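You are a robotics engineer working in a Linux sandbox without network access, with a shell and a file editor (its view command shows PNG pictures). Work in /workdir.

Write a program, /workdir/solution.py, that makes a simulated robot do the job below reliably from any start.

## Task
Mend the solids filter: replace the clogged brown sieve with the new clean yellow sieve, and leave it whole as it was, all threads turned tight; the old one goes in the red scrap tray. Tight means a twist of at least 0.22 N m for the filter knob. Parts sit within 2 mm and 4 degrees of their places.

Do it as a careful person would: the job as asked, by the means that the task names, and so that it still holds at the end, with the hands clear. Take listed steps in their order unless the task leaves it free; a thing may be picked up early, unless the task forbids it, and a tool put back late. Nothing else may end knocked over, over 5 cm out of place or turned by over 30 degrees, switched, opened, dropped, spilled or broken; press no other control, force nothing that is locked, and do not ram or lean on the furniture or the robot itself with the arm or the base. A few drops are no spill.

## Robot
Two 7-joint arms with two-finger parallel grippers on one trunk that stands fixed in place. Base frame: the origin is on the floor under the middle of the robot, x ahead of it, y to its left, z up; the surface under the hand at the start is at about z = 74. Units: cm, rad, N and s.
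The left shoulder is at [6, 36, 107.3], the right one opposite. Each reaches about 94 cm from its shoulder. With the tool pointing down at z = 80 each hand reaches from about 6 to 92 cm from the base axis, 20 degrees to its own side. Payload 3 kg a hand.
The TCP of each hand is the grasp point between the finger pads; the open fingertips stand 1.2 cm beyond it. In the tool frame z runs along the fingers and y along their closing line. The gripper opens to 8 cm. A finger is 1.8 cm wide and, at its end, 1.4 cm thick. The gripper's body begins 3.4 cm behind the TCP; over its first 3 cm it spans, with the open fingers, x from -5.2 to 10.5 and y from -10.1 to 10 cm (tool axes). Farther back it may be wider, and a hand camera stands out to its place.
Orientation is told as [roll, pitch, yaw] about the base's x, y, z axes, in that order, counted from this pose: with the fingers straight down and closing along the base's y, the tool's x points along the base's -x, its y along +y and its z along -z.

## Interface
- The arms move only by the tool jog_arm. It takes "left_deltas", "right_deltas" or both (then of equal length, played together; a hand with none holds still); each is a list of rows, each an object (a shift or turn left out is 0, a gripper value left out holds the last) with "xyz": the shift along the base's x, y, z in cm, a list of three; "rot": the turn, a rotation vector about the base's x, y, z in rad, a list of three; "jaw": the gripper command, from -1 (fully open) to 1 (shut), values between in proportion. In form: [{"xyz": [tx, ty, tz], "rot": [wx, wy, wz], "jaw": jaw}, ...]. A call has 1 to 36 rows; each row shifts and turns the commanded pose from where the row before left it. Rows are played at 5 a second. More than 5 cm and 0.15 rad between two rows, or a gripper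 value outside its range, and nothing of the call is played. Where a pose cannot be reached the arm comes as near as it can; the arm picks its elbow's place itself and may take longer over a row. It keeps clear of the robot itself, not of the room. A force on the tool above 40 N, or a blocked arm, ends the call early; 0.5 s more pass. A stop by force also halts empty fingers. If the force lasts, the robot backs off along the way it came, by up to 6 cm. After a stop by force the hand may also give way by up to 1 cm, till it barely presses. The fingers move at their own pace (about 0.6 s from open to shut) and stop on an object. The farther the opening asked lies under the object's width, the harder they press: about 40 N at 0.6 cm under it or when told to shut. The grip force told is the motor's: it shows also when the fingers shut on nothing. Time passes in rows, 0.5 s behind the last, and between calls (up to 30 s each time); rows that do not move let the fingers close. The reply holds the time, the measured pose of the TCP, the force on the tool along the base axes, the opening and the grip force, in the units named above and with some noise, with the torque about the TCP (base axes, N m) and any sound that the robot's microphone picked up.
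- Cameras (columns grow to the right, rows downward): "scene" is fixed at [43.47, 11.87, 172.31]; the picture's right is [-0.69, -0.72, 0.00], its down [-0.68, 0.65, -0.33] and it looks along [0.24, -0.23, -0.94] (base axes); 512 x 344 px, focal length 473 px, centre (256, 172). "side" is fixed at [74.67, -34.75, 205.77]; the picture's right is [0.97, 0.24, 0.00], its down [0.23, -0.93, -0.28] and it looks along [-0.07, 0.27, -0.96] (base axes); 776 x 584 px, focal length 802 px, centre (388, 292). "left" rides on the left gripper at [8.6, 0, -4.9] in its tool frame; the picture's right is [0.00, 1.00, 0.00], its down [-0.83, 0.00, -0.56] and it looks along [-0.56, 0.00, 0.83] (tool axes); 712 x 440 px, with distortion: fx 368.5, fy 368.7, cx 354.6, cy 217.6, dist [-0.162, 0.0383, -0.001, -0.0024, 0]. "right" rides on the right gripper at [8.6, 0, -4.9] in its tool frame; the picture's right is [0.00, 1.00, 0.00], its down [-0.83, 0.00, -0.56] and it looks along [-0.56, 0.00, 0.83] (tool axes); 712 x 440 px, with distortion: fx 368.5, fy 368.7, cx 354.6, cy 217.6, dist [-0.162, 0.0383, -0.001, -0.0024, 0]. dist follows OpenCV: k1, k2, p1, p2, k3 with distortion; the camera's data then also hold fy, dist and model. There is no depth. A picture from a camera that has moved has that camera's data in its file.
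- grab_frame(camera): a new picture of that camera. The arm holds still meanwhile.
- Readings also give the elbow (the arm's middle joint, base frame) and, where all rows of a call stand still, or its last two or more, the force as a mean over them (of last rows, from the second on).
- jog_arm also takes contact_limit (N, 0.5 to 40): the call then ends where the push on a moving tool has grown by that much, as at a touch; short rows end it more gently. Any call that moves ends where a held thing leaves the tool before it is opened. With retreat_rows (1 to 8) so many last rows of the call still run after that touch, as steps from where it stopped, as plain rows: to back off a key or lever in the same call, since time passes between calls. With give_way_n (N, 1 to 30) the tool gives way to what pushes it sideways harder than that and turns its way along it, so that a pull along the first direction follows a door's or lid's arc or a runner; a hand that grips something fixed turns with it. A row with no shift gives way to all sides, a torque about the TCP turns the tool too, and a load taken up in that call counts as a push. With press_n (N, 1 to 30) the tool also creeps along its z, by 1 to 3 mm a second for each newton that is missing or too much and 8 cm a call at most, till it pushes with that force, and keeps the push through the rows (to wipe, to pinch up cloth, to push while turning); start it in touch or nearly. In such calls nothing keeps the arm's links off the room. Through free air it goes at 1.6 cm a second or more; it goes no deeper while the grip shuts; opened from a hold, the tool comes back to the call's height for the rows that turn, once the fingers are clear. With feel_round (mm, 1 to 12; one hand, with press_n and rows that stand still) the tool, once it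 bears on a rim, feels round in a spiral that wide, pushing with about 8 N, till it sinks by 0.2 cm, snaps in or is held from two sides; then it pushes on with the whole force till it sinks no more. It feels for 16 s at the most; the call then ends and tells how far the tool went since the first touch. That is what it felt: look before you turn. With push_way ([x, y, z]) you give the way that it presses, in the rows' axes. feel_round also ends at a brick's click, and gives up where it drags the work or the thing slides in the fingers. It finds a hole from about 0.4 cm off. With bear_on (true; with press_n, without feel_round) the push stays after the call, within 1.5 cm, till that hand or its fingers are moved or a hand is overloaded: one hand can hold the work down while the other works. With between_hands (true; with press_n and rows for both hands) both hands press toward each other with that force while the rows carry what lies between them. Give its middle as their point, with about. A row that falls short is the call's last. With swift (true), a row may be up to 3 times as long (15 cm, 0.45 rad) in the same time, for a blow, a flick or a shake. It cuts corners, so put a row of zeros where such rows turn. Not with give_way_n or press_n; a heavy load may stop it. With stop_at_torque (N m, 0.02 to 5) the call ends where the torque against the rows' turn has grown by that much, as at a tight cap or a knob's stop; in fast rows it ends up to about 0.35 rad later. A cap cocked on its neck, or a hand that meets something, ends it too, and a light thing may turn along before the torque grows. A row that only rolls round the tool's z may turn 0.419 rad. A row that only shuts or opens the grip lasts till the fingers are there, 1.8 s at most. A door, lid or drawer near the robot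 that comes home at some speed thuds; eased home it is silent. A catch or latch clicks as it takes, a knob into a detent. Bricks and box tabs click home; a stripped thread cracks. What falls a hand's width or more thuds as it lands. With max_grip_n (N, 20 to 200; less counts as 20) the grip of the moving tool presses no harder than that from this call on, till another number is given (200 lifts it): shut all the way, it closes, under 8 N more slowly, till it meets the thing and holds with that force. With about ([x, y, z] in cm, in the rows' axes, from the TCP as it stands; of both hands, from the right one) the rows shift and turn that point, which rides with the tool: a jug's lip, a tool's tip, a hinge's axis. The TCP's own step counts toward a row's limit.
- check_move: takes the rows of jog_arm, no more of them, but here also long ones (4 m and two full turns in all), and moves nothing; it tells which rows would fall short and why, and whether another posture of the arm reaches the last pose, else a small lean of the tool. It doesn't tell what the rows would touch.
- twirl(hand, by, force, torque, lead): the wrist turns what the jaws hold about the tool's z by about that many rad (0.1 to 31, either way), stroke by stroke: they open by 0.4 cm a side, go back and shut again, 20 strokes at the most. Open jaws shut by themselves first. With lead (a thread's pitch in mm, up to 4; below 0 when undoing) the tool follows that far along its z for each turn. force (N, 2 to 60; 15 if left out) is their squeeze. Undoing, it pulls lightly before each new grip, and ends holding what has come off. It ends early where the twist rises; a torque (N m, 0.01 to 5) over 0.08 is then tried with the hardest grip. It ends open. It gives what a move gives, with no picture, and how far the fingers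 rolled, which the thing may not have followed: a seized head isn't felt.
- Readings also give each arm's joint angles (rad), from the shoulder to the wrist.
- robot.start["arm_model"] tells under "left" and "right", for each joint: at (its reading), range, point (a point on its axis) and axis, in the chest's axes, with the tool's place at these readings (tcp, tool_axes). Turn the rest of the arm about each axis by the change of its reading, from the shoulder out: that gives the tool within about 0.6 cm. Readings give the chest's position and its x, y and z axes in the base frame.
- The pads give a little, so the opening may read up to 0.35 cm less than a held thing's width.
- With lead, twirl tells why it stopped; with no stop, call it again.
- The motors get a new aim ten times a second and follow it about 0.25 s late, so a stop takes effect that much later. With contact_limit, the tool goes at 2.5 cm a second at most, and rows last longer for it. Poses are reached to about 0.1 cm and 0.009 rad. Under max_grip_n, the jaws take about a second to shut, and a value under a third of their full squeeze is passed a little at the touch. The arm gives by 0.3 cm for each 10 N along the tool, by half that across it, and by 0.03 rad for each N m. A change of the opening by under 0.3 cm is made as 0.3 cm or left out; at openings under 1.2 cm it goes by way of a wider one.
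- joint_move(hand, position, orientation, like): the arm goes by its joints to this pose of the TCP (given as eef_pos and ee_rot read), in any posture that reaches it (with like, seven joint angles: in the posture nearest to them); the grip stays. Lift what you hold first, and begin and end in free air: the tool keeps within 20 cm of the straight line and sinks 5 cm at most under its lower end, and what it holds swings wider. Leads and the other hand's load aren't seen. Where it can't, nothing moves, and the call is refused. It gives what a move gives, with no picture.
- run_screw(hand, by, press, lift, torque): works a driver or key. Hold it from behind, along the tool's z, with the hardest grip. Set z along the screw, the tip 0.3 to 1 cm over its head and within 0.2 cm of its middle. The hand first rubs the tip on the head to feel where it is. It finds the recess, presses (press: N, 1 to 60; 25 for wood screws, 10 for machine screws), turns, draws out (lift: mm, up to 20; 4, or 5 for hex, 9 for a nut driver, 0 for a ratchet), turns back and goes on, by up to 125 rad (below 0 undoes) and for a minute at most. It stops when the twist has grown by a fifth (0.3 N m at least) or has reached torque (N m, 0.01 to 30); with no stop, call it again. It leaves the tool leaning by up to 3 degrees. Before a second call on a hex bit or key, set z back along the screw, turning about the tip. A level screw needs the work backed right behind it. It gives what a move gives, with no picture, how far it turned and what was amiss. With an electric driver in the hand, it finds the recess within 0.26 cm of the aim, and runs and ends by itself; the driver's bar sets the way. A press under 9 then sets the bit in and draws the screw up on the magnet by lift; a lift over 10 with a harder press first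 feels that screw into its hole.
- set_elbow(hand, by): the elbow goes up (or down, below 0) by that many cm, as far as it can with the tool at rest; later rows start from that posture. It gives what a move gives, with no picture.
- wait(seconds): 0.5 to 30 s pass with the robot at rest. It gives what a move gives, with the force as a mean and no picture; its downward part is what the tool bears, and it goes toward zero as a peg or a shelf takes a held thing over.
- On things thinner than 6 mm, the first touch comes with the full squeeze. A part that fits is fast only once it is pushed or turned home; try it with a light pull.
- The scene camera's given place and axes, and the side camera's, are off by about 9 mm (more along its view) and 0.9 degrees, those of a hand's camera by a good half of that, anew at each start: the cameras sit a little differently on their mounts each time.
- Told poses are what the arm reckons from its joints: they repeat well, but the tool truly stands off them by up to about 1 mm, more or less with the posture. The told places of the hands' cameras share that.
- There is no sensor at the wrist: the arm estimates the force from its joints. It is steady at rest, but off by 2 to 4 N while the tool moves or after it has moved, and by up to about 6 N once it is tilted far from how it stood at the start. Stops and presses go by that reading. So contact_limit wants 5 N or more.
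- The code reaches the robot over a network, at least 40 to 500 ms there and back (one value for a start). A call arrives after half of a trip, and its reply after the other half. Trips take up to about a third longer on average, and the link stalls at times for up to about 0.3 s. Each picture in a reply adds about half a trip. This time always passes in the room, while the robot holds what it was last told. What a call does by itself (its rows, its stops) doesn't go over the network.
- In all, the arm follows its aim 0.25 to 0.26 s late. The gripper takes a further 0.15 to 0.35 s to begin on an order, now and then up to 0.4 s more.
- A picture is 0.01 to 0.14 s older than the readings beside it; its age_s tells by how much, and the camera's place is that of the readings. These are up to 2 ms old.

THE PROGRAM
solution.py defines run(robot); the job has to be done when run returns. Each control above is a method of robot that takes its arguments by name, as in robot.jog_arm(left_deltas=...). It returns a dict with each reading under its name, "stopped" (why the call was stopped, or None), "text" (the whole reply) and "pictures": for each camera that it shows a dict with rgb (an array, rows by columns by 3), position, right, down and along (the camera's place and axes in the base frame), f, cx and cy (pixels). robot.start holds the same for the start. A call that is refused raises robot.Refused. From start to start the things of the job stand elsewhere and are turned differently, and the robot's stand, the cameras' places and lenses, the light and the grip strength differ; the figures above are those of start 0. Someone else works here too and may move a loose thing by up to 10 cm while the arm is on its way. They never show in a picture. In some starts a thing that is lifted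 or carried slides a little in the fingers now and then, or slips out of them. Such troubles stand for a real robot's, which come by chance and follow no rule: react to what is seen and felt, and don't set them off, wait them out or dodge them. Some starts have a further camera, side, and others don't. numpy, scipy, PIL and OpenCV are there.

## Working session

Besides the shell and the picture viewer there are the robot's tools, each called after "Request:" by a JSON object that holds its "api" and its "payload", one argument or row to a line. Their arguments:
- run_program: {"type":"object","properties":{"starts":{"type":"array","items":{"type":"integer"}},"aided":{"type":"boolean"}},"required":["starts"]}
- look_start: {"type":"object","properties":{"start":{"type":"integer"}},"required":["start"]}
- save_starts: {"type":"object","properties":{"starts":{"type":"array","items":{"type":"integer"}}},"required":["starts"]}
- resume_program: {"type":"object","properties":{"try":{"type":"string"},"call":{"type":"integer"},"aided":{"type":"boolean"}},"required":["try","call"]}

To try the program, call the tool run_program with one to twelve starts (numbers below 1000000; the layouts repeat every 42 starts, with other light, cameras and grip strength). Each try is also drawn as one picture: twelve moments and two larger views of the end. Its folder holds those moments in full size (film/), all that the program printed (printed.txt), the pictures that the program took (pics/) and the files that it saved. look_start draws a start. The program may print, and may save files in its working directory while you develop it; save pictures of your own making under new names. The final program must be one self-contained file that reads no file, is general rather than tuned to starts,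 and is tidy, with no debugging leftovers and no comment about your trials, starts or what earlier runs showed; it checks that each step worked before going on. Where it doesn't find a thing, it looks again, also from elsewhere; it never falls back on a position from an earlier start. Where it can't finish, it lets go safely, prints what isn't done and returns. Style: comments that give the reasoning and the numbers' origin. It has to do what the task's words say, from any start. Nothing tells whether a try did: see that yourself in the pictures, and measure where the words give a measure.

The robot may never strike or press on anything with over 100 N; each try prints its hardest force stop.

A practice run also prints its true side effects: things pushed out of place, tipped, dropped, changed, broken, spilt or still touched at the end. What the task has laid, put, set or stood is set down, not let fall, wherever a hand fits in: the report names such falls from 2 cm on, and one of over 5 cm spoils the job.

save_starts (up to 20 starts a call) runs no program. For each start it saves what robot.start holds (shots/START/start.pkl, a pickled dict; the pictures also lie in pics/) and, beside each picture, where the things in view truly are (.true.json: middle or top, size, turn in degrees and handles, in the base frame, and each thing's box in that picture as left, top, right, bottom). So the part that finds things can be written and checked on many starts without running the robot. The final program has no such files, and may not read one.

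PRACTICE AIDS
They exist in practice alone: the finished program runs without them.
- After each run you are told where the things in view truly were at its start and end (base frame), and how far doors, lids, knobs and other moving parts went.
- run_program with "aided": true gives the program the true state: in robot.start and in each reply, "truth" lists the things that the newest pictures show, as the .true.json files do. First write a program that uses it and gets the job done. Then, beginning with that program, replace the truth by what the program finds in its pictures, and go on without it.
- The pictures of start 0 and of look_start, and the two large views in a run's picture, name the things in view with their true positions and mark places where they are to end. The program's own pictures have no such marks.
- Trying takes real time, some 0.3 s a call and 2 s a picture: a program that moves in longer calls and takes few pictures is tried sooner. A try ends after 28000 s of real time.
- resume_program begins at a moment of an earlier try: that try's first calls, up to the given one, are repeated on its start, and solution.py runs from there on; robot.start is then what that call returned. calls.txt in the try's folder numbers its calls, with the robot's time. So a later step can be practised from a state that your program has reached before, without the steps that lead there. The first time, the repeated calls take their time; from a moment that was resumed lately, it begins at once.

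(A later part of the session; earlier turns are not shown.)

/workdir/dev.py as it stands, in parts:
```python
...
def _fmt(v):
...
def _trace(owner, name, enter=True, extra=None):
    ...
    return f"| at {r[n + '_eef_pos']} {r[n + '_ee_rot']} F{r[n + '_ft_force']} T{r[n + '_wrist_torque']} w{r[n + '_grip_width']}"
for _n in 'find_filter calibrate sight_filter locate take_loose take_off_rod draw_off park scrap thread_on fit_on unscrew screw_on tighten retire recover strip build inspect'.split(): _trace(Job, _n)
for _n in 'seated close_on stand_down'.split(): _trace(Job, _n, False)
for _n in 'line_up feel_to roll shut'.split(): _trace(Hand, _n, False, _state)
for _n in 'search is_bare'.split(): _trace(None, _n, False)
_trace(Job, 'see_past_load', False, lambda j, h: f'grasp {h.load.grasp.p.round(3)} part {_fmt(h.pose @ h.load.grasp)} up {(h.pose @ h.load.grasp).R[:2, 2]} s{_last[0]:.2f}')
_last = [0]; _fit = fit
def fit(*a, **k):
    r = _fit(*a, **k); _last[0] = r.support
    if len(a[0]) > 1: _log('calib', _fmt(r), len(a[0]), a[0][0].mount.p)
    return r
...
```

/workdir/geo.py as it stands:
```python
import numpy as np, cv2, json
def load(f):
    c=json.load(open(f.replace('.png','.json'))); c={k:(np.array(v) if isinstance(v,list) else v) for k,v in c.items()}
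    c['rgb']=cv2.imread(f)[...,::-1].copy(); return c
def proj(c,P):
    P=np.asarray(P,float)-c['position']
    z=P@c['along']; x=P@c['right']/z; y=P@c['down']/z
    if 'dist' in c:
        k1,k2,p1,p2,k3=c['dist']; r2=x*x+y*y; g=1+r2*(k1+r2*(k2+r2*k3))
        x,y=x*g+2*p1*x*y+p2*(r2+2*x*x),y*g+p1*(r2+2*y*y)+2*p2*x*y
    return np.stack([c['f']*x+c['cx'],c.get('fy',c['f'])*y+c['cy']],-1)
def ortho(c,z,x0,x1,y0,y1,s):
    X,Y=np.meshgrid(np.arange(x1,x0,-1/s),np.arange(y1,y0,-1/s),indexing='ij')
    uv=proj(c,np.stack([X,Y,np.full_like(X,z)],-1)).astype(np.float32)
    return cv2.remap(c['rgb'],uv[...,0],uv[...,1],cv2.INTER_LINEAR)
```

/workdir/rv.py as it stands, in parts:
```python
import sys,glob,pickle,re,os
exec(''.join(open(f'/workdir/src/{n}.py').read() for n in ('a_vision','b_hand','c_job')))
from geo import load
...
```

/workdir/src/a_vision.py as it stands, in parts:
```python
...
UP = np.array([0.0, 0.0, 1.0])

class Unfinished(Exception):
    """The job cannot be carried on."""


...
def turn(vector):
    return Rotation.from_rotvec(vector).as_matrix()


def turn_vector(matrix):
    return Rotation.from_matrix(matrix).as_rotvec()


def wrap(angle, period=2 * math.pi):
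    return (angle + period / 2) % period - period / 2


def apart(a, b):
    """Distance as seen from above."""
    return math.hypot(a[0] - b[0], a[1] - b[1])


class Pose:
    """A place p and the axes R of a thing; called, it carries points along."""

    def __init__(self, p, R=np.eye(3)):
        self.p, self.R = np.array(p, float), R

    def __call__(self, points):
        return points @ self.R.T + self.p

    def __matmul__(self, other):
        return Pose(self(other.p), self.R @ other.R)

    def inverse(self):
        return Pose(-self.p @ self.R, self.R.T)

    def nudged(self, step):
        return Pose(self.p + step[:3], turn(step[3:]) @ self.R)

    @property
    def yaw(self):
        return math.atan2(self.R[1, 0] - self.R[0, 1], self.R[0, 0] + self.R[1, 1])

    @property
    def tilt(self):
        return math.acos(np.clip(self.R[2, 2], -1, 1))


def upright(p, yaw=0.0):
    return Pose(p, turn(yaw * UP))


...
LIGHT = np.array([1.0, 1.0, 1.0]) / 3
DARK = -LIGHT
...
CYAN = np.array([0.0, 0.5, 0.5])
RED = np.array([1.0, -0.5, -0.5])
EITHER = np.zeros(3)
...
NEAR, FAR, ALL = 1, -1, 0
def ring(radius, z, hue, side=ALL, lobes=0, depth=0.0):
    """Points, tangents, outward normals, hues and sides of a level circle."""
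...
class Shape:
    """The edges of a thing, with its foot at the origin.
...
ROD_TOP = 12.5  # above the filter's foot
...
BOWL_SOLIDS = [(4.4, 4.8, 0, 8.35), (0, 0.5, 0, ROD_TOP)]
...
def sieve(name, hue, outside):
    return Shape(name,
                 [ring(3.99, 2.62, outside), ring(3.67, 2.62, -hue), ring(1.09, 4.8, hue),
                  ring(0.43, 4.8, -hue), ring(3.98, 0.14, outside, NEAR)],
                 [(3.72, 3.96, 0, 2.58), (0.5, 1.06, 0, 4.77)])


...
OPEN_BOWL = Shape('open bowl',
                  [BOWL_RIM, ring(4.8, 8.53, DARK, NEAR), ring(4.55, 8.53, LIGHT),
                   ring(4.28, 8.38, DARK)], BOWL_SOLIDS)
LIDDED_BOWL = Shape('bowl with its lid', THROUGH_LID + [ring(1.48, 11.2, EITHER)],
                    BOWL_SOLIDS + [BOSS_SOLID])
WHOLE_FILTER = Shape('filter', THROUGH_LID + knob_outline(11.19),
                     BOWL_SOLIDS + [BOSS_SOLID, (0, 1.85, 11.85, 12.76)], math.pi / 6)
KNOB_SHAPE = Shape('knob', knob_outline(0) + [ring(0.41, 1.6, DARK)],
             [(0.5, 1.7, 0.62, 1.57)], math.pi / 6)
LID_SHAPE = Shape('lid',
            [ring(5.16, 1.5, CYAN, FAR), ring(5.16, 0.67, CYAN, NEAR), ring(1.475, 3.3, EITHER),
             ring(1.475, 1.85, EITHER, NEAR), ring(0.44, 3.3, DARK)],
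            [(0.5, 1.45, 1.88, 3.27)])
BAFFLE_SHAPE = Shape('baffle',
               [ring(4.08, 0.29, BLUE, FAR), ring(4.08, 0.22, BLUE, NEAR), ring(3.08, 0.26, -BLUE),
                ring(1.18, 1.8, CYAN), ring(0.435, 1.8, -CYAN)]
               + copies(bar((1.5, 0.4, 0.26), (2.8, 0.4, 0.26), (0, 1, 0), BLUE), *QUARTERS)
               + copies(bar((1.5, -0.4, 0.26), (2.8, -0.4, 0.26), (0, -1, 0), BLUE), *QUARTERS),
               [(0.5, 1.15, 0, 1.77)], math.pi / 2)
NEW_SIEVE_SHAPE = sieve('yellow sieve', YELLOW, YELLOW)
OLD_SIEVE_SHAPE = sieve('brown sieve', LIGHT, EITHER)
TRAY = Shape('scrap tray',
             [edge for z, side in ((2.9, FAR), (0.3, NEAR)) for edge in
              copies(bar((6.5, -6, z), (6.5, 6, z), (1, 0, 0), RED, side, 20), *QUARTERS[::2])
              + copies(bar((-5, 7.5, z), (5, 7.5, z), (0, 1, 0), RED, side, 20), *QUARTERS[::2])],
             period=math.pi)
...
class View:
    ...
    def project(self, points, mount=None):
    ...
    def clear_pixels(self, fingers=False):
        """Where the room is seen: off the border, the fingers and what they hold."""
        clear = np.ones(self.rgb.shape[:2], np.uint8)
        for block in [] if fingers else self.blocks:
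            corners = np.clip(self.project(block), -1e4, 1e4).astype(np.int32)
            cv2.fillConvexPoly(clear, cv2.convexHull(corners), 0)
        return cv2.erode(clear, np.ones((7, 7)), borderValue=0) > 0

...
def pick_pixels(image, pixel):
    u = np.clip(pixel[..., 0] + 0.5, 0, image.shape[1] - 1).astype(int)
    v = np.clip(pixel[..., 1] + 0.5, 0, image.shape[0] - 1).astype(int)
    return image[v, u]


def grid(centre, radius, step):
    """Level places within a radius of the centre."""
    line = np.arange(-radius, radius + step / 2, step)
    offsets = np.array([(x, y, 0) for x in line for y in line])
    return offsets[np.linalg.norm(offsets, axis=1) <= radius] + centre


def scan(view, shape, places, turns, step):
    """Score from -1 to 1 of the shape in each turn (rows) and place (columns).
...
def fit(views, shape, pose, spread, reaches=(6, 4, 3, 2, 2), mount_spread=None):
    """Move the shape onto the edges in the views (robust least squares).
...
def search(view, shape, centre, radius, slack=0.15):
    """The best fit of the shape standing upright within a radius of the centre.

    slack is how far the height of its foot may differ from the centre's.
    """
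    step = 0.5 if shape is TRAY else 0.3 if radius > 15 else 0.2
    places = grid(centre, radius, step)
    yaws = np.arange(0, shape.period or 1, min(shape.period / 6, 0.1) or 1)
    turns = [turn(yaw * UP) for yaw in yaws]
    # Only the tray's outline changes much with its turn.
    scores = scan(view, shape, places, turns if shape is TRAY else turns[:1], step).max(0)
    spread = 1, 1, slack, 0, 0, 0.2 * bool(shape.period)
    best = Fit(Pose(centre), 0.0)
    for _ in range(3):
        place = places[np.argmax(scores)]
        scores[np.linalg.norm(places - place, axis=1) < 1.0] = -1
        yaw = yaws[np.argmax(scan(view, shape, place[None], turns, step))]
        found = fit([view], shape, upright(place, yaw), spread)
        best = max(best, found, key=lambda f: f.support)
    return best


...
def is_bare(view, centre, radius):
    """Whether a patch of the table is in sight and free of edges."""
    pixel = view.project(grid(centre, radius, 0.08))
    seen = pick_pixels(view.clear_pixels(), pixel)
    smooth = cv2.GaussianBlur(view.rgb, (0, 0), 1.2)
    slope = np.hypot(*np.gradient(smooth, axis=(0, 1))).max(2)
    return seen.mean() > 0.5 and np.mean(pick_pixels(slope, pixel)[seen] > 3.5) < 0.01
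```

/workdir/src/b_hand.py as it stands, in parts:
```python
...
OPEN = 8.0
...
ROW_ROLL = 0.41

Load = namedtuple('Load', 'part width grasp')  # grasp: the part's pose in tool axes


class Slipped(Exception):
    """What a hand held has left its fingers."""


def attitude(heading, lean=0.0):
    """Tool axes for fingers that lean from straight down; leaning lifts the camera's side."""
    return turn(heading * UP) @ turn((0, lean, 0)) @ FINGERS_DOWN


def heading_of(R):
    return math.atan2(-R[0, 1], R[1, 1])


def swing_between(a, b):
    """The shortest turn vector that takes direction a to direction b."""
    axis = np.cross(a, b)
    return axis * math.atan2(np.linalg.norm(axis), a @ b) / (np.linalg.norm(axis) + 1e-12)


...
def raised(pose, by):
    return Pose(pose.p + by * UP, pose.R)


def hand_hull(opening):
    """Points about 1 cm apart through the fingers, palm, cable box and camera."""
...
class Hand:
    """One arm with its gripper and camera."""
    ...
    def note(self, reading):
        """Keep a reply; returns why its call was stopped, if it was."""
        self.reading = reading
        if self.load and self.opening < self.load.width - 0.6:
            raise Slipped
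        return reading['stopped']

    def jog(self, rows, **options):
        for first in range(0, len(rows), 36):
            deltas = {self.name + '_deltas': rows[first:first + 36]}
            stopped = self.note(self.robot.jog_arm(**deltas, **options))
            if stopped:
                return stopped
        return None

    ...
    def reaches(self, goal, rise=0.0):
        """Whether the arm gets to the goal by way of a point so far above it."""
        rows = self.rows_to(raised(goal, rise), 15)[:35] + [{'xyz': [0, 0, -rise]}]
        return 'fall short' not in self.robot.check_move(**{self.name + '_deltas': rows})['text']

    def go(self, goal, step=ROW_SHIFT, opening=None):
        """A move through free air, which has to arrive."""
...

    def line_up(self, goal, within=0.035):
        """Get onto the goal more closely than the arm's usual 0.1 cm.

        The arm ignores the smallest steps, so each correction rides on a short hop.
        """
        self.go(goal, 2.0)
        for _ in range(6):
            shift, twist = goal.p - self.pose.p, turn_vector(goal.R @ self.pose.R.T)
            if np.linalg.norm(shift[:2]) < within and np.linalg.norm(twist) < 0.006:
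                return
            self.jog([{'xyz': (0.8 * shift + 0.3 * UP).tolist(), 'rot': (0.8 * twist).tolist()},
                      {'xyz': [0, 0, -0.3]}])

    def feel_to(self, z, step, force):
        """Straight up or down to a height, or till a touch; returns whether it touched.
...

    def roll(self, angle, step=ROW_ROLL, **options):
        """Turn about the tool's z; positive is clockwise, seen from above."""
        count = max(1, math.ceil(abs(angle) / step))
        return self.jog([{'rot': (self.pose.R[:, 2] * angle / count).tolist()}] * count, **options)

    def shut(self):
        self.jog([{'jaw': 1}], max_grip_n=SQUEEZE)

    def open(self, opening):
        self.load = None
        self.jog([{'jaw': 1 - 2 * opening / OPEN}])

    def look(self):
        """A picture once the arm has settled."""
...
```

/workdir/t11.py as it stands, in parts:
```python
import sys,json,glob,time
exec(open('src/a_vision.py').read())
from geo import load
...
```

```bash
cd /workdir && cp -r src src_v1 && python3 - <<'E'
import re
def sub(path, old, new):
    t=open(path).read(); assert t.count(old)==1,(path,old,t.count(old)); open(path,'w').write(t.replace(old,new))
A='src/a_vision.py'; B='src/b_hand.py'
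sub(A,'''class Unfinished(Exception):
    """The job cannot be carried on."""''','''class Setback(Exception):
    """A step did not go as it should."""''')
sub(A,'''[ring(3.99, 2.62, outside), ring(3.67, 2.62, -hue),''','''[ring(3.99, 2.62, outside), ring(3.67, 2.62, DARK),''')
sub(A,'''LID_SHAPE = Shape('lid',
            [ring(5.16, 1.5, CYAN, FAR), ring(5.16, 0.67, CYAN, NEAR), ring(1.475, 3.3, EITHER),
             ring(1.475, 1.85, EITHER, NEAR), ring(0.44, 3.3, DARK)],
            [(0.5, 1.45, 1.88, 3.27)])''','''LID_EDGES = [ring(5.16, 0.67, CYAN, NEAR), ring(1.475, 3.3, EITHER), ring(1.475, 1.85, EITHER, NEAR),
             ring(0.44, 3.3, DARK)]
LID_SHAPE = Shape('lid', LID_EDGES + [ring(5.16, 1.5, CYAN, FAR)], [(0.5, 1.45, 1.88, 3.27)])''')
sub(B,'''Load = namedtuple('Load', 'part width grasp')  # grasp: the part's pose in tool axes


class Slipped(Exception):
    """What a hand held has left its fingers."""
''','''# grasp: the part's pose in tool axes; askew: it was not standing flat when it was gripped
Load = namedtuple('Load', 'part width grasp askew', defaults=[False])
''')
sub(B,'''        if self.load and self.opening < self.load.width - 0.6:
            raise Slipped
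''','''        if self.load and (self.opening < self.load.width - 0.6 or 'left the tool' in reading['text']):
            name, self.load = self.load.part.name, None
            raise Setback(f'the {name} has slipped out of the fingers')
''')
t=open(B).read().replace('Unfinished','Setback'); open(B,'w').write(t)
sub(B,'within=0.035','within=0.06')
sub(B,'np.linalg.norm(twist) < 0.006','np.linalg.norm(twist) < 0.01')
sub(B,'for _ in range(6):\n            shift, twist','for _ in range(4):\n            shift, twist')
sub(B,'''    def roll(self, angle, step=ROW_ROLL, **options):
        """Turn about the tool's z; positive is clockwise, seen from above."""
        count = max(1, math.ceil(abs(angle) / step))
        return self.jog([{'rot': (self.pose.R[:, 2] * angle / count).tolist()}] * count, **options)
''','''    def press(self, force, **options):
        """Push straight down for a moment."""
        self.jog([{}] * 5, press_n=force, push_way=[0, 0, -1], **options)

    def roll(self, angle):
        """Turn about the tool's z; positive is clockwise, seen from above."""
        count = max(1, math.ceil(abs(angle) / ROW_ROLL))
        self.jog([{'rot': (self.pose.R[:, 2] * angle / count).tolist()}] * count)
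''')
sub(B,'''    @property
    def roll_room(self):''','''    @property
    def borne(self):
        """The downward force on the tool."""
        return -self.reading[self.name + '_ft_force'][2]

    @property
    def roll_room(self):''')
sub(B,"self.jog([{'jaw': 1 - 2 * opening / OPEN}])","self.jog([{'jaw': 1 - 2 * min(opening, OPEN) / OPEN}])")
E
cat > src/c_job.py <<'E'


# ----------------------------------------------------------------- the parts

# seat:  height of the part's foot above the filter's foot when it is in place
# grip:  the TCP's height above the part's foot; width: the opening on it
# lean:  of the hand. A sieve lies so deep that the rod would meet an upright
#        palm; leaning lets the rod pass beside it, with the TCP 0.2 cm off the axis.
# mouth: height of the bore's lower end above the foot
# bulk:  (radius, height) of the cylinders that enclose the part
Part = namedtuple('Part', 'name shape seat grip width lean mouth bulk')
SIEVE_SIZES = 2.4, 5.15, 2.15, 0.58, 0.0, ((4.0, 2.7), (1.1, 4.8))
KNOB = Part('knob', KNOB_SHAPE, 11.2, 1.3, 3.8, 0.0, 0.0, ((2.0, 1.6),))
LID = Part('lid', LID_SHAPE, 7.9, 3.2, 2.95, 0.0, 1.0, ((5.2, 1.9), (1.5, 3.3)))
BAFFLE = Part('baffle', BAFFLE_SHAPE, 7.2, 2.2, 2.3, 0.0, 0.0, ((4.1, 0.3), (1.2, 1.8)))
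OLD_SIEVE = Part('brown sieve', OLD_SIEVE_SHAPE, *SIEVE_SIZES)
NEW_SIEVE = Part('yellow sieve', NEW_SIEVE_SHAPE, *SIEVE_SIZES)
CLOGGED = [OLD_SIEVE, BAFFLE, LID, KNOB]  # the stack on the rod, from below
MENDED = [NEW_SIEVE, BAFFLE, LID, KNOB]

TABLE_Z = 74.0     # as the task tells it; the pictures then give it exactly
BOARD = 1.0        # thickness of the board that the filter and the tray stand on
TRAY_FLOOR = 0.4
RIM = 8.4          # of the bowl, above its foot
CARRY = 19.3       # TCP height above the board at which a held sieve clears the knob by 1.3 cm
PITCH = 0.125      # of the M8 thread
THREAD_END = 12.0  # height of the knob's foot where it leaves the thread, six turns up
TIGHT = 0.4        # N m: well over the 0.22 asked for, and the filter still stays in its brackets
SURE = 0.55        # right fits have a support of 0.7 or more, wrong ones up to 0.4
TRIES = 4
SETBACKS = 14      # the most that are made good before giving up


def on_rod(part):
    """The part's shape as it shows in the bowl, behind the wall and the rod."""
    if part is LID:  # its far rim vanishes against the light board
        shape = Shape(part.name, LID_EDGES, part.shape.solids)
    else:  # in the bowl's shade, either sieve shows by brightness rather than by hue
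        shape = copy.copy(OLD_SIEVE_SHAPE if part is NEW_SIEVE else part.shape)
    shape.solids = list(shape.solids) + [(a, b, low - part.seat, high - part.seat)
                                         for a, b, low, high in BOWL_SOLIDS]
    return shape


def looks_right(view, shape, pose):
    """The two sieves have the same edges, so their colour has to tell them apart.

    Against the picture's grey, the hub and rim have about 0.47 as much blue as
    green on the yellow one, and about 0.7 on the brown one.
    """
    if shape not in (NEW_SIEVE_SHAPE, OLD_SIEVE_SHAPE):
        return True
    points = np.concatenate([ring(0.75, 4.8, LIGHT)[0], ring(3.83, 2.62, LIGHT)[0]])
    colours = pick_pixels(view.rgb, view.project(pose(points))) / np.median(view.rgb, (0, 1))
    yellow = np.percentile(colours[:, 2] / (colours[:, 1] + 1e-3), 35) < 0.56
    return yellow == (shape is NEW_SIEVE_SHAPE)


def grip_on(part, pose, R):
    """The tool's pose on a part, from the axes R that it would have on an upright one."""
    aside = -0.2 * R[:, 2] * (1, 1, 0) / math.sin(NEW_SIEVE.lean)
    tipped = Pose(pose.p, turn(swing_between(UP, pose.R[:, 2])))
    return tipped @ Pose(part.grip * UP + aside, R)


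# ------------------------------------------------------------------- the job

class Job:
    def __init__(self, robot):
        self.robot = robot
        self.hands = Hand(robot, 'left'), Hand(robot, 'right')
        self.hand = None  # the one at work; the other keeps out of its way
        self.filter = Pose((0, 0, TABLE_Z + BOARD))
        self.stack = list(CLOGGED)
        self.places = {}  # by name, where each loose thing was last seen
        self.part = None  # the one being worked on
        self.astray = False  # whether that part has to be found again
        self.baffle_yaw = None
        self.scrapped = self.tight = False

    @property
    def board(self):
        return self.filter.p[2]

    @property
    def levels(self):
        """The heights that a loose part can stand at: table, board and tray."""
        return self.board - BOARD, self.board, self.board + TRAY_FLOOR

    @property
    def filter_shape(self):
        return WHOLE_FILTER if KNOB in self.stack else LIDDED_BOWL if LID in self.stack else OPEN_BOWL

    def on_axis(self, height):
        return self.filter.p + height * UP

    # ---- getting about

    def use_hand_for(self, place):
        """Put the hand to work that has the shorter stretch to both the place and the filter."""
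        hand = min(self.hands, key=lambda h: max(apart(h.shoulder, place),
                                                 apart(h.shoulder, self.filter.p)))
        self.use(hand)
        if not hand.calibrated:
            self.calibrate()

    def use(self, hand):
        if hand is not self.hand:
            self.hand = next(h for h in self.hands if h is not hand)
            self.retire()
            self.hand = hand

    def travel(self, goal, opening=None):
        """Up, across and down again, above everything on the table."""
        hand, safe = self.hand, self.board + CARRY
        here = hand.pose
        if apart(here.p, goal.p) > 2.5 or np.linalg.norm(turn_vector(goal.R @ here.R.T)) > 0.3:
            if here.p[2] < safe - 0.5:
                hand.go(raised(here, safe - here.p[2]))
            if goal.p[2] < safe:
                hand.go(raised(goal, safe - goal.p[2]), opening=opening)
        hand.go(goal, opening=opening)

    def retire(self):
        """Back near its shoulder, where it is out of the other arm's way."""
        self.travel(Pose(self.hand.shoulder * (1, 0.9, 1) + (24, 0, 2), attitude(0)))

    def attitudes(self, place, lean):
        """Ways to hold the hand at a place, the most natural first."""
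        usual = self.hand.facing(place) if lean else 0.0
        return [attitude(usual + side * k * 0.26, lean) for k in range(7) for side in (1, -1)][1:]

    def look_at(self, target, distance, lean=0.0):
        """A picture with the target so far beyond the fingers, or None if out of reach."""
        hand = self.hand
        for lean in [hand.load.part.lean] if hand.load else (lean, NEW_SIEVE.lean, 0.9):
            R = self.attitudes(target, lean)[0]
            goal = Pose(target - distance * R[:, 2], R)
            if self.room_at(goal, OPEN) > 1 and hand.reaches(goal):
                self.travel(goal, None if hand.load else OPEN)
                return self.see_past_load() if hand.load else hand.look()
        return None

    def room_at(self, tool, opening, taking=None):
        """The least gap between the hand and the things on the table."""
        x, y, z = self.filter.p
        # The filter: body with knob, the two nozzles, foot plate with its brackets.
        posts = [(x, y, 5.3, z + 12.8), (x, y + 6.5, 1.6, z + 7.6), (x, y - 6.5, 1.6, z + 7.6),
                 (x, y, 9.0, z + 1.7)]
        for part in CLOGGED + [NEW_SIEVE]:
            if part is not taking and part.name in self.places:
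                x, y, z = self.places[part.name].p
                posts += [(x, y, radius, z + height) for radius, height in part.bulk]
        x, y, z = tool(hand_hull(opening)).T
        return min(np.maximum(np.hypot(x - a, y - b) - radius, z - top).min()
                   for a, b, radius, top in posts)

    # ---- finding things

    def find_in(self, view, shape, centre, radius):
        """The pose of a loose thing near the centre, or None."""
        levels = [self.board] if shape is TRAY else self.levels
        for z in levels[:2] if view else []:
            found = search(view, shape, np.array([*centre[:2], z]), radius, 0.4)
            if found.support > SURE and looks_right(view, shape, found.pose):
                z = min(levels, key=lambda level: abs(level - found.pose.p[2]))
                start = Pose((*found.pose.p[:2], z), found.pose.R)
                return fit([view], shape, start, (1, 1, 0.02, 0, 0, 0.2 * bool(shape.period))).pose
        return None

    def survey(self):
        """Find the filter, the tray and the new sieve, as far as they show from the start."""
        middle = np.array([68.0, 0.0, self.board])  # of where both hands can work
        views = [hand.view for hand in self.hands]
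        sweep = [(hand, middle + (x, hand.shoulder[1] / 5, RIM + 24))
                 for x in (-16, -4, -28) for hand in self.hands]
        while True:
            found = max((search(view, WHOLE_FILTER, middle, 28, 1.0) for view in views),
                        key=lambda f: f.support)
            if found.support > SURE:
                break
            if not sweep:
                raise Setback('the filter was not found')
            hand, station = sweep.pop(0)
            self.use(hand)
            self.travel(Pose(station, attitude(0)))
            views = [hand.look()]
        self.filter = found.pose
        self.use_hand_for(self.filter.p)
        for shape in (NEW_SIEVE_SHAPE, TRAY):
            for view in views:
                pose = self.find_in(view, shape, self.filter.p, 38)
                if pose:
                    self.places[shape.name] = pose
                    break
            else:
                self.locate(shape)

    def calibrate(self):
        """Fit the camera's seat and the filter's place together, from several sides."""
        hand, target, lean = self.hand, self.on_axis(RIM + 1), NEW_SIEVE.lean
        facing, side = hand.facing(target), np.sign(hand.shoulder[1])
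        stations = [(0, 0, 10), (-1.6 * side, 0, 12), (facing, 0, 10),
                    (facing + 0.5 * side, lean, 13), (facing, lean, 20), (facing, lean, 10)]
        views = []
        for heading, tilt, distance in stations:
            R = attitude(heading, tilt)
            goal = Pose(target - distance * R[:, 2], R)
            if hand.reaches(goal):
                hand.go(goal, opening=OPEN)
                views.append(hand.look())
        if len(views) < 2:
            raise Setback(f'the {hand.name} hand does not reach the filter')
        shape = self.filter_shape
        found = search(views[-1], shape, self.filter.p, 4, 0.5)
        found = fit(views, shape, found.pose, (1, 1, 1, 0, 0, 0.2 * bool(shape.period)),
                    (12, 9, 6, 4, 3, 2, 2), (0.3, 0.3, 0.3, 0.02, 0.02, 0.02))
        if found.support < SURE:
            raise Setback(f'the {hand.name} camera does not make out the filter')
        self.filter, hand.mount, hand.calibrated = found.pose, views[0].mount, True

    def sight_filter(self, lean):
        """Measure the rod's place anew; returns the picture."""
        # A held part hides the bowl from closer than 14 cm.
        nearest = 14 if self.hand.load else 10
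        for distance, radius in ((nearest, 0.8), (17, 4), (23, 12)):
            view = self.look_at(self.on_axis(RIM), distance, lean)
            found = view and search(view, self.filter_shape, self.filter.p, radius, 0.02)
            if found and found.support > SURE:
                self.filter = Pose((*found.pose.p[:2], self.board), found.pose.R)
                return view
        raise Setback('the filter is no longer made out')

    def seated(self, view, part):
        """The part's pose if the picture shows it on the rod, or None."""
        # The knob may be anywhere from the lid up to the rod's tip.
        heights = np.arange(part.seat, ROD_TOP if part is KNOB else part.seat + 0.1, 0.4)
        found = max((search(view, on_rod(part), self.on_axis(z), 0.3, 0.3) for z in heights),
                    key=lambda f: f.support)
        right = found.support > SURE and apart(found.pose.p, self.filter.p) < 0.35
        return found.pose if right and looks_right(view, part.shape, found.pose) else None

    def locate(self, shape, lean=0.0):
        """Where a loose thing stands: first where it was last seen, then all over the table."""
        last = self.places.get(shape.name)
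        looks = [(last.p, 16), (last.p, 28)] if last else []
        around = [self.filter.p + (x, y, 0) for y in (22, 0, -22) for x in (-4, -22, 10)]
        if last:
            around.sort(key=lambda target: apart(target, last.p))
        for target, distance in looks + [(target, 28) for target in around]:
            if not (self.hand and self.hand.load):
                self.use_hand_for(target)
            pose = self.find_in(self.look_at(target, distance, lean), shape, target, 0.8 * distance)
            if pose:
                self.places[shape.name] = pose
                return pose
        raise Setback(f'the {shape.name} was not found')

    def see_past_load(self):
        """A picture in which the held part is measured, and then left out."""
        hand = self.hand
        view, shape = hand.look(), hand.load.part.shape
        expected = view.tool @ hand.load.grasp
        places = np.concatenate([grid(expected.p + z * UP, 1.0, 0.1) for z in np.arange(-1.3, 0.5, 0.15)])
        slid = Pose(places[np.argmax(scan(view, shape, places, [expected.R], 0.1))], expected.R)
        yaw = 0.3 * bool(shape.period)
        found = max((fit([view], shape, start, (0.3, 0.3, 0.3, 0, 0, yaw), (9, 6, 4, 3, 2, 2))
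                     for start in (expected, slid)), key=lambda f: f.support)
        # This close view gives a tilt only to 0.03 rad, so a new one needs clear evidence.
        tipped = fit([view], shape, slid, (0.5, 0.5, 0.5, 0.2, 0.2, yaw), (16, 12, 9, 6, 4, 3, 2, 2))
        change = np.linalg.norm(tipped.pose.R[:, 2] - expected.R[:, 2])
        if tipped.support > found.support + 0.1 and change > 0.05:
            found = tipped
        if found.support > 0.35:
            hand.load = hand.load._replace(grasp=view.tool.inverse() @ found.pose)
        view.blocks.append((view.tool @ hand.load.grasp)(shape.at * 1.03))
        return view

    # ---- taking and setting down

    def close_on(self, part, pose, grip):
        """Lower the open fingers from just above the part, and shut them."""
        hand = self.hand
        hand.line_up(raised(grip, hand.pose.p[2] - grip.p[2]), 0.07)
        hand.feel_to(grip.p[2], 0.3, 7)
        if hand.pose.p[2] > grip.p[2] + 0.25:
            raise Setback(f'the fingers do not get round the {part.name}')
        hand.shut()
        if abs(hand.opening - part.width) > 0.35:
            raise Setback(f'the {part.name} is not between the fingers')
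        hand.load = Load(part, hand.opening, hand.pose.inverse() @ pose, pose.tilt > 0.01)
        self.places.pop(part.name, None)

    def take_loose(self, part):
        """Pick a part up from the table, following it if it is moved meanwhile."""
        opening = part.width + 2.4
        for _ in range(TRIES):
            pose = self.locate(part.shape, part.lean)
            self.use_hand_for(pose.p)
            choices = self.attitudes(pose.p, part.lean)
            choices.sort(key=lambda R: -min(self.room_at(grip_on(part, pose, R), opening, part), 1.0))
            R = next((R for R in choices
                      if self.hand.reaches(grip_on(part, pose, R), CARRY - part.grip)), None)
            if R is None or self.room_at(grip_on(part, pose, R), opening, part) < 0:
                raise Setback(f'the {part.name} cannot be got at')
            self.travel(raised(grip_on(part, pose, R), 3.5), opening)
            seen = self.find_in(self.hand.look(), part.shape, pose.p, 1.5)
            if seen and apart(seen.p, pose.p) < 1.0:
                self.close_on(part, seen, grip_on(part, seen, R))
                self.hand.go(raised(self.hand.pose, 3.0), 1.0)
                return
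        raise Setback(f'the {part.name} does not show from close by')

    def take_off_rod(self, part):
        """Grip the top part of the stack and draw it off the rod."""
        pose = self.seated(self.sight_filter(part.lean), part)
        if pose is None:
            raise Setback(f'the {part.name} does not show on the rod')
        if part is KNOB:
            return self.unscrew(pose.p[2])
        if part is BAFFLE and self.baffle_yaw is None:
            self.baffle_yaw = pose.yaw
        pose = Pose(self.on_axis(part.seat), pose.R)
        grip = grip_on(part, pose, self.attitudes(pose.p, part.lean)[0])
        # On a sieve, fingers opened wider than this would land on the bowl's rim.
        opening = part.width + (0.75 if part.lean else 1.8)
        self.travel(raised(grip, ROD_TOP + 3.0 - part.seat - part.grip), opening)
        self.hand.go(raised(grip, 2.2), 1.5)
        self.close_on(part, pose, grip)
        if not self.comes_free(12):
            raise Setback(f'the {part.name} sticks in the filter')
        self.draw_off()

    def comes_free(self, force):
        """Whether the held part follows a short pull alone; if not, it is let go.

        The filter weighs 9 N and stands loose between brackets 1.5 cm high, so
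        the pull ends before it could leave them.
        """
        hand = self.hand
        z = hand.pose.p[2]
        if not hand.feel_to(z + 0.7, 0.15, force) and hand.borne < 7:
            return True
        hand.feel_to(z, 0.15, 15)
        hand.open(hand.opening + 0.9)
        return False

    def draw_off(self):
        part = self.hand.load.part
        self.stack.remove(part)
        if self.hand.feel_to(self.board + ROD_TOP + 1.0 + part.grip, 0.5, 20):
            raise Setback(f'the {part.name} sticks on the rod')

    def holding_at(self, foot, R):
        """The tool's pose, headed like R, at which the held part stands upright on foot."""
        level = self.hand.load.grasp.inverse()
        return upright(foot, heading_of(R) - heading_of(level.R)) @ level

    def stand_down(self, foot, R):
        """Lower the held part till it stands, and let go; returns whether it stood on foot."""
        hand, part = self.hand, self.hand.load.part
        goal = self.holding_at(foot, R)
        hand.go(raised(goal, hand.pose.p[2] - goal.p[2]))
        if not hand.feel_to(goal.p[2] + 0.4, 0.4, 7) or hand.pose.p[2] < goal.p[2] + 0.6:
            hand.feel_to(goal.p[2] - 0.4, 0.12, 5)
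        if hand.pose.p[2] > goal.p[2] + 0.6:
            return False
        self.places[part.name] = Pose(foot)
        hand.open(part.width + 1.5)
        hand.go(raised(hand.pose, 4.0), 2.0)
        return True

    def park(self):
        """Set the held part on a bare patch of the table, in front of the board."""
        part, side = self.hand.load.part, np.sign(self.hand.shoulder[1])
        for x, y in [(x, y * side) for x in (-22, -33) for y in (0, 12, -12, 24, -24)]:
            spot = self.filter.p + (x, y, -BOARD)
            if any(apart(spot, pose.p) < 11.5 for pose in self.places.values()):
                continue
            view = self.look_at(spot, 21)
            if view and is_bare(view, spot, part.bulk[0][0] + 1.0):
                R = self.attitudes(spot, part.lean)[0]
                self.travel(raised(self.holding_at(spot, R), 2.0))
                self.see_past_load()
                if self.stand_down(spot, R):
                    return
        raise Setback(f'there is no free place for the {part.name}')

    def scrap(self):
        """Set the held sieve on the floor of the tray."""
        tray = self.places[TRAY.name]
        R = self.attitudes(tray.p, OLD_SIEVE.lean)[0]
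        # From just above the tray's 3 cm wall: is the tray still there?
        self.travel(raised(self.holding_at(tray.p, R), 4.5))
        seen = self.find_in(self.see_past_load(), TRAY, tray.p, 1.5)
        if seen is None or apart(seen.p, tray.p) > 0.8:
            self.locate(TRAY)
            raise Setback('the tray is not where it was')
        if not self.stand_down(tray.p + TRAY_FLOOR * UP, R):
            raise Setback('the brown sieve does not get down to the floor of the tray')
        # The floor leaves the sieve 2.3 cm on each side.
        if apart(self.locate(OLD_SIEVE_SHAPE, OLD_SIEVE.lean).p, tray.p) > 2.3:
            raise Setback('the brown sieve is not in the tray')
        self.scrapped = True

    # ---- onto the rod

    def thread_on(self, R):
        """Bring the held part's bore onto the rod, whose pointed tip forgives 0.15 cm."""
        hand, part = self.hand, self.hand.load.part
        entry = ROD_TOP - part.mouth
        self.travel(self.holding_at(self.on_axis(ROD_TOP + 1.0), R))
        self.see_past_load()
        goal = self.holding_at(self.on_axis(entry), R)
        hand.line_up(raised(goal, 0.4))
        # The knob only sinks 0.5 cm, down to the start of its thread, and needs a push for it.
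        depth = 0.3 if part is KNOB else 0.75
        hand.feel_to(goal.p[2] - 0.9, 0.1, 6)
        for options in ({}, {'feel_round': 3}, None):
            if hand.pose.p[2] > goal.p[2] - depth:
                self.see_past_load()
            if (hand.pose @ hand.load.grasp).p[2] < self.board + entry - depth:
                return
            if options is not None:
                hand.press(5, **options)
        hand.feel_to(hand.pose.p[2] + 1.0 + part.mouth, 0.3, 7)
        self.sight_filter(part.lean)
        raise Setback(f'the {part.name} does not go onto the rod')

    def fit_on(self):
        """Slide the held part down the rod onto its seat, and let go."""
        hand, part = self.hand, self.hand.load.part
        R = self.attitudes(self.filter.p, part.lean)[0]
        if part is BAFFLE:  # its spokes go back as they were
            turned = self.baffle_yaw + heading_of(hand.load.grasp.inverse().R)
            R = attitude(wrap(turned, BAFFLE_SHAPE.period))
        self.thread_on(R)
        if part is not KNOB:
            seat = self.holding_at(self.on_axis(part.seat), R)
            hand.go(raised(seat, hand.pose.p[2] - seat.p[2]))
            for force in (8, 12, 16):
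                if not hand.feel_to(seat.p[2] + 0.35, 0.35, force) or hand.pose.p[2] < seat.p[2] + 1.5:
                    break
            hand.feel_to(seat.p[2] - 0.25, 0.1, 5)
            if hand.pose.p[2] > seat.p[2] + 1.5:
                raise Setback(f'the {part.name} sticks on its way down the rod')
        hand.open(part.width + (0.75 if part.lean else 1.5))
        self.stack.append(part)
        hand.go(raised(hand.pose, self.board + ROD_TOP + 4 - hand.pose.p[2]), 1.5)
        if self.seated(self.sight_filter(part.lean), part) is None:
            raise Setback(f'the {part.name} does not show on its seat')

    # ---- the knob

    def centre_on_knob(self, foot):
        """With the open fingers round the knob, get onto its axis and height."""
        hand = self.hand
        hand.line_up(Pose((*self.filter.p[:2], foot + KNOB.grip), attitude(heading_of(hand.pose.R))), 0.08)

    def reach_round_knob(self, foot):
        hand, grip = self.hand, Pose((*self.filter.p[:2], foot + KNOB.grip), attitude(0))
        self.travel(raised(grip, 3.0), KNOB.width + 1.5)
        hand.line_up(raised(grip, 2.0), 0.08)
        if hand.feel_to(grip.p[2], 0.4, 8):
            raise Setback('the fingers do not get round the knob')

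    def unscrew(self, foot):
        """Turn the knob, whose foot is at that height, off its thread and lift it away."""
        hand = self.hand
        self.reach_round_knob(foot)
        while foot < self.board + ROD_TOP + 0.5:
            # Each stroke uses all but 0.25 rad at either end of the wrist's range.
            hand.roll(hand.roll_room[1] - 0.25)
            self.centre_on_knob(foot)
            hand.shut()
            if abs(hand.opening - KNOB.width) > 0.4:
                raise Setback('the knob is not between the fingers')
            stroke = hand.roll_room[0] + 0.25
            hand.roll(stroke)
            foot -= PITCH * stroke / (2 * math.pi)
            if foot > self.board + THREAD_END + 0.03:
                held = Pose(hand.pose.p - KNOB.grip * UP)
                hand.load = Load(KNOB, hand.opening, hand.pose.inverse() @ held)
                if self.comes_free(7):
                    return self.draw_off()
            hand.open(KNOB.width + 1.4)
        raise Setback('the knob does not come off')

    def tighten(self):
        """Run the knob down its thread, till it has twice withstood the full twist."""
        hand = self.hand
        pose = self.seated(self.sight_filter(0), KNOB)
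        if pose is None:
            raise Setback('the knob does not show on the rod')
        self.reach_round_knob(pose.p[2])
        stops = 0
        for _ in range(8):  # a call makes nearly three turns
            z = hand.pose.p[2]
            stopped = hand.note(self.robot.twirl(hand=hand.name, by=31, force=15, torque=TIGHT,
                                                 lead=10 * PITCH))
            stops = stops + 1 if 'rose to the torque' in (stopped or '') else 0
            if stops == 2:
                break
            self.centre_on_knob(max(hand.pose.p[2] - KNOB.grip, self.board + KNOB.seat))
        hand.go(raised(hand.pose, 4.0), 2.0)
        pose = self.seated(self.sight_filter(0), KNOB)
        if stops < 2 or pose is None or abs(pose.p[2] - self.board - KNOB.seat) > 0.2:
            raise Setback('the knob is not tight on the lid')
        self.tight = True

    # ---- the plan

    def step(self):
        """Do the next thing that the state of the work calls for."""
        right_so_far = self.stack == MENDED[:len(self.stack)]
        wanted = MENDED[len(self.stack):][:1] if right_so_far and self.scrapped else []
        load = self.hand.load
        if load and load.part is OLD_SIEVE:
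            self.scrap()
        elif load:
            self.fit_on() if [load.part] == wanted and not load.askew else self.park()
        elif self.astray:
            self.find_again()
        elif not right_so_far:
            self.part = self.stack[-1]
            if self.part is OLD_SIEVE:
                self.use_hand_for(self.places[TRAY.name].p)
                self.use_hand_for(self.locate(TRAY).p)
            else:
                self.use_hand_for(self.filter.p)
            self.take_off_rod(self.part)
        elif not self.scrapped or wanted:
            self.part = wanted[0] if wanted else OLD_SIEVE
            self.use_hand_for(self.places[self.part.name].p)
            self.take_loose(self.part)
        else:
            self.part = KNOB
            self.use_hand_for(self.filter.p)
            self.tighten()

    def back_off(self):
        """After a setback: straight up and clear, with empty fingers opened first."""
        hand = self.hand
        if not hand.load:
            self.astray = self.part is not None
            if self.astray and self.part.name not in self.places:
                self.places[self.part.name] = Pose((*hand.pose.p[:2], self.board))
            if self.astray and hand.opening < self.part.width + 0.5:
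                hand.open(self.part.width + 0.75)
        if hand.pose.p[2] < self.board + CARRY - 0.5:
            hand.feel_to(self.board + CARRY, 0.5, 20)

    def find_again(self):
        """The part may have dropped back onto the rod, or anywhere else."""
        part = self.part
        self.stack = [other for other in self.stack if other is not part]
        if apart(self.places[part.name].p, self.filter.p) < 8:
            view = self.look_at(self.on_axis(RIM), 10, part.lean)
            if view and self.seated(view, part):
                self.stack.append(part)
                del self.places[part.name]
        if part not in self.stack:
            self.locate(part.shape, part.lean)
        self.astray = False

    def work(self):
        setbacks, surveyed, clear = 0, False, True
        while not self.tight:
            try:
                if not clear:
                    self.back_off()
                    clear = True
                if not surveyed:
                    self.survey()
                    surveyed = True
                self.step()
            except Setback as setback:
                print(f'Setback: {setback}.')
                setbacks, clear = setbacks + 1, self.hand is None
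                if setbacks > SETBACKS:
                    return

    def leave(self):
        """Set down what is still held, and take the hand away."""
        for action in (self.back_off, lambda: self.hand.load and self.park(), self.retire):
            try:
                if self.hand:
                    action()
            except Setback as setback:
                print(f'While leaving: {setback}.')

    def left_undone(self):
        missing = [part for k, part in enumerate(MENDED) if self.stack[:k + 1] != MENDED[:k + 1]]
        return (['the brown sieve is not in the tray'] * (not self.scrapped)
                + [f'the {part.name} is not fitted' for part in missing]
                + ['the knob is not tight'] * (not self.tight))


def run(robot):
    job = Job(robot)
    job.work()
    job.leave()
    undone = job.left_undone()
    print('Not done: ' + '; '.join(undone) + '.' if undone else 'The filter is mended.')
E
python3 - <<'E'
t=open('/workdir/dev.py').read()
t=t.replace("'find_filter calibrate sight_filter locate take_loose take_off_rod draw_off park scrap thread_on fit_on unscrew screw_on tighten retire recover strip build inspect'","'survey calibrate sight_filter locate take_loose take_off_rod draw_off park scrap thread_on fit_on unscrew tighten retire find_again back_off leave'")
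t=t.replace("'seated close_on stand_down'","'seated close_on stand_down comes_free find_in'").replace("'line_up feel_to roll shut'","'line_up feel_to shut press'")
t=t.replace("lambda j, h: f'grasp {h.load.grasp.p.round(3)} part {_fmt(h.pose @ h.load.grasp)} up {(h.pose @ h.load.grasp).R[:2, 2]} s{_last[0]:.2f}')","lambda j: (lambda h: f'grasp {h.load.grasp.p.round(3)} part {_fmt(h.pose @ h.load.grasp)} up {(h.pose @ h.load.grasp).R[:2, 2]} s{_last[-3:]}')(j.hand))")
t=t.replace("_last[0] = r.support","_last.append(round(float(r.support), 2))")
t=t.replace("_trace(Job, _n)\n","_trace(Job, _n)\n_say = print\n",1)
open('/workdir/dev.py','w').write(t)
E
cat > mk.sh <<'E'
#!/bin/bash
cd /workdir; cat src/a_vision.py src/b_hand.py src/c_job.py "$@" dev.py > solution.py; python3 -m py_compile solution.py
E
./mk.sh
cat > t14.py <<'E'
from rv import *
import json,time
bad=0
for s in map(int,sys.argv[1:]):
    st=pickle.load(open(f'shots/{s}/start.pkl','rb'))
    class Rb: start=st
    J=Job(Rb); t=time.time()
    J.use_hand_for=lambda p:None
    miss=[]; J.locate=lambda sh:miss.append(sh.name)
    J.use=None
    J.survey()
    tr={}
    for f in glob.glob(f'shots/{s}/pics/*.true.json'):
        d=json.load(open(f)); d=d if isinstance(d,list) else d.get('things',d)
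        for x in d: tr[x['name']]=x.get('centre')
    e=lambda k,n: round(apart(J.places[k].p,tr[n]),2) if k in J.places else None
    print(s,round(apart(J.filter.p,tr['filter knob']),2),round(J.board,2),e('yellow sieve','clean yellow sieve'),e('scrap tray','red scrap tray'),miss,round(time.time()-t,1),flush=True)
E
(OMP_NUM_THREADS=1 python3 t14.py $(seq 0 2 44) > /tmp/a.txt 2>&1 &  OMP_NUM_THREADS=1 python3 t14.py $(seq 1 2 45) > /tmp/b.txt 2>&1; wait; paste /tmp/a.txt /tmp/b.txt)
```

```text
Still running in the background as job /tmp/bash_jobs.1000/476793c9d0e7 (pid 3593).
```

```bash
cd /workdir; cat /tmp/bash_jobs.1000/476793c9d0e7/rc /tmp/bash_jobs.1000/476793c9d0e7/stderr 2>&1; paste /tmp/a.txt /tmp/b.txt; wc -l src/* solution.py
```

```text
0
0 0.18 74.35 0.19 1.54 [] 47.0	1 0.18 74.52 0.16 0.36 [] 54.0
2 0.17 74.5 0.49 0.48 [] 29.0	3 0.42 74.8 0.15 0.55 [] 40.5
4 0.23 74.91 0.4 0.42 [] 27.7	5 0.06 74.49 0.33 0.27 [] 28.0
6 0.13 74.77 0.24 0.35 [] 62.9	7 0.3 74.78 0.16 0.65 [] 35.1
8 0.59 74.85 0.4 1.83 [] 25.8	9 0.38 74.69 0.07 0.85 [] 33.2
10 0.15 74.53 0.27 0.21 [] 47.4	11 0.38 74.6 0.51 0.34 [] 57.0
12 0.56 75.01 0.4 1.33 [] 73.2	13 0.14 74.58 0.36 0.96 [] 27.6
Traceback (most recent call last):	15 0.25 74.75 0.09 0.61 [] 27.0
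  File "/workdir/t14.py", line 11, in <module>	17 0.07 74.37 0.22 1.1 [] 26.0
    J.survey()	19 0.23 74.56 0.48 1.19 [] 25.8
  File "<string>", line 788, in survey	23 0.38 74.62 0.12 0.74 [] 22.8
TypeError: 'NoneType' object is not callable	25 0.21 74.53 0.06 0.62 [] 24.8
	27 0.44 74.93 0.26 0.22 [] 22.7
	29 0.35 74.7 0.18 0.72 [] 22.9
	31 0.32 74.54 0.15 0.71 [] 25.8
	33 0.11 74.63 0.13 1.29 [] 26.0
	35 0.18 74.78 0.12 0.6 [] 27.7
	Traceback (most recent call last):
	  File "/workdir/t14.py", line 17, in <module>
	    print(s,round(apart(J.filter.p,tr['filter knob']),2),round(J.board,2),e('yellow sieve','clean yellow sieve'),e('scrap tray','red scrap tray'),miss,round(time.time()-t,1),flush=True)
	                                                                                                                 ~^^^^^^^^^^^^^^^^^^^^^^^^^^^^^^^
	  File "/workdir/t14.py", line 16, in <lambda>
	    e=lambda k,n: round(apart(J.places[k].p,tr[n]),2) if k in J.places else None
	                                            ~~^^^
	KeyError: 'red scrap tray'
   412 src/a_vision.py
   191 src/b_hand.py
   604 src/c_job.py
    21 src/d_body.txt
    30 src/d_exp.py
    21 src/d_full_old.py
     9 src/d_head.txt
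  1284 solution.py
  2572 total
```

```bash
cd /workdir && cat > ed.py <<'E'
def sub(path, old, new):
    path='/workdir/src/'+{'a':'a_vision','b':'b_hand','c':'c_job'}[path]+'.py'
    t=open(path).read(); assert t.count(old)==1,(path,old,t.count(old)); open(path,'w').write(t.replace(old,new))
E
python3 - <<'E'
from ed import sub
sub('a','''    places = grid(centre, radius, step)
    yaws =''','''    places = grid(centre, radius, step)
    if radius > 5:  # a wide search leaves out what is not in sight or, for the tray, not red
        pixel = view.project(places)
        likely = pick_pixels(view.clear_pixels(), pixel)
        if shape is TRAY:
            likely &= pick_pixels(view.rgb, pixel) @ RED > 20
        places = places[likely] if likely.any() else places[:1]
    yaws =''')
t=open('/workdir/t14.py').read().replace("if k in J.places else None","if k in J.places and n in tr else None").replace("    J.survey()\n","    try: J.survey()\n    except TypeError: print(s,'no filter'); continue\n")
open('/workdir/t14.py','w').write(t)
E
./mk.sh; (OMP_NUM_THREADS=1 timeout 400 python3 t14.py 0 6 12 14 $(seq 16 2 40) > /tmp/a.txt 2>&1 &  OMP_NUM_THREADS=1 timeout 400 python3 t14.py 1 11 33 37 39 41 > /tmp/b.txt 2>&1; wait; paste /tmp/a.txt /tmp/b.txt)
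```

```text
0 0.18 74.35 0.19 1.54 [] 7.9	1 0.18 74.52 0.16 0.36 [] 7.5
6 0.13 74.77 0.24 0.35 [] 9.9	11 0.38 74.6 0.51 0.34 [] 10.7
12 0.56 75.01 0.4 1.33 [] 4.8	33 0.11 74.63 0.13 1.29 [] 4.1
14 no filter	37 0.3 74.62 0.5 None [] 4.9
16 0.4 74.99 0.27 0.28 [] 6.0	39 0.13 74.4 0.34 1.6 [] 6.2
18 0.42 74.59 0.32 0.79 [] 7.3	41 0.41 74.8 0.21 0.94 [] 6.9
20 0.2 74.73 0.05 0.72 [] 5.8	
22 0.63 75.12 0.43 0.15 [] 5.3	
24 0.52 74.68 0.23 0.82 [] 4.9	
26 0.14 74.74 0.11 0.4 [] 5.4	
28 0.24 74.82 0.38 1.46 [] 5.7	
30 0.38 75.1 0.26 0.95 [] 4.2	
32 0.42 74.54 0.22 0.47 [] 7.6	
34 0.32 74.64 0.2 0.8 [] 6.4	
36 0.96 75.2 0.38 0.39 [] 4.5	
38 0.31 74.89 0.04 0.07 [] 5.0	
40 0.32 74.76 0.11 0.56 [] 4.9	
```

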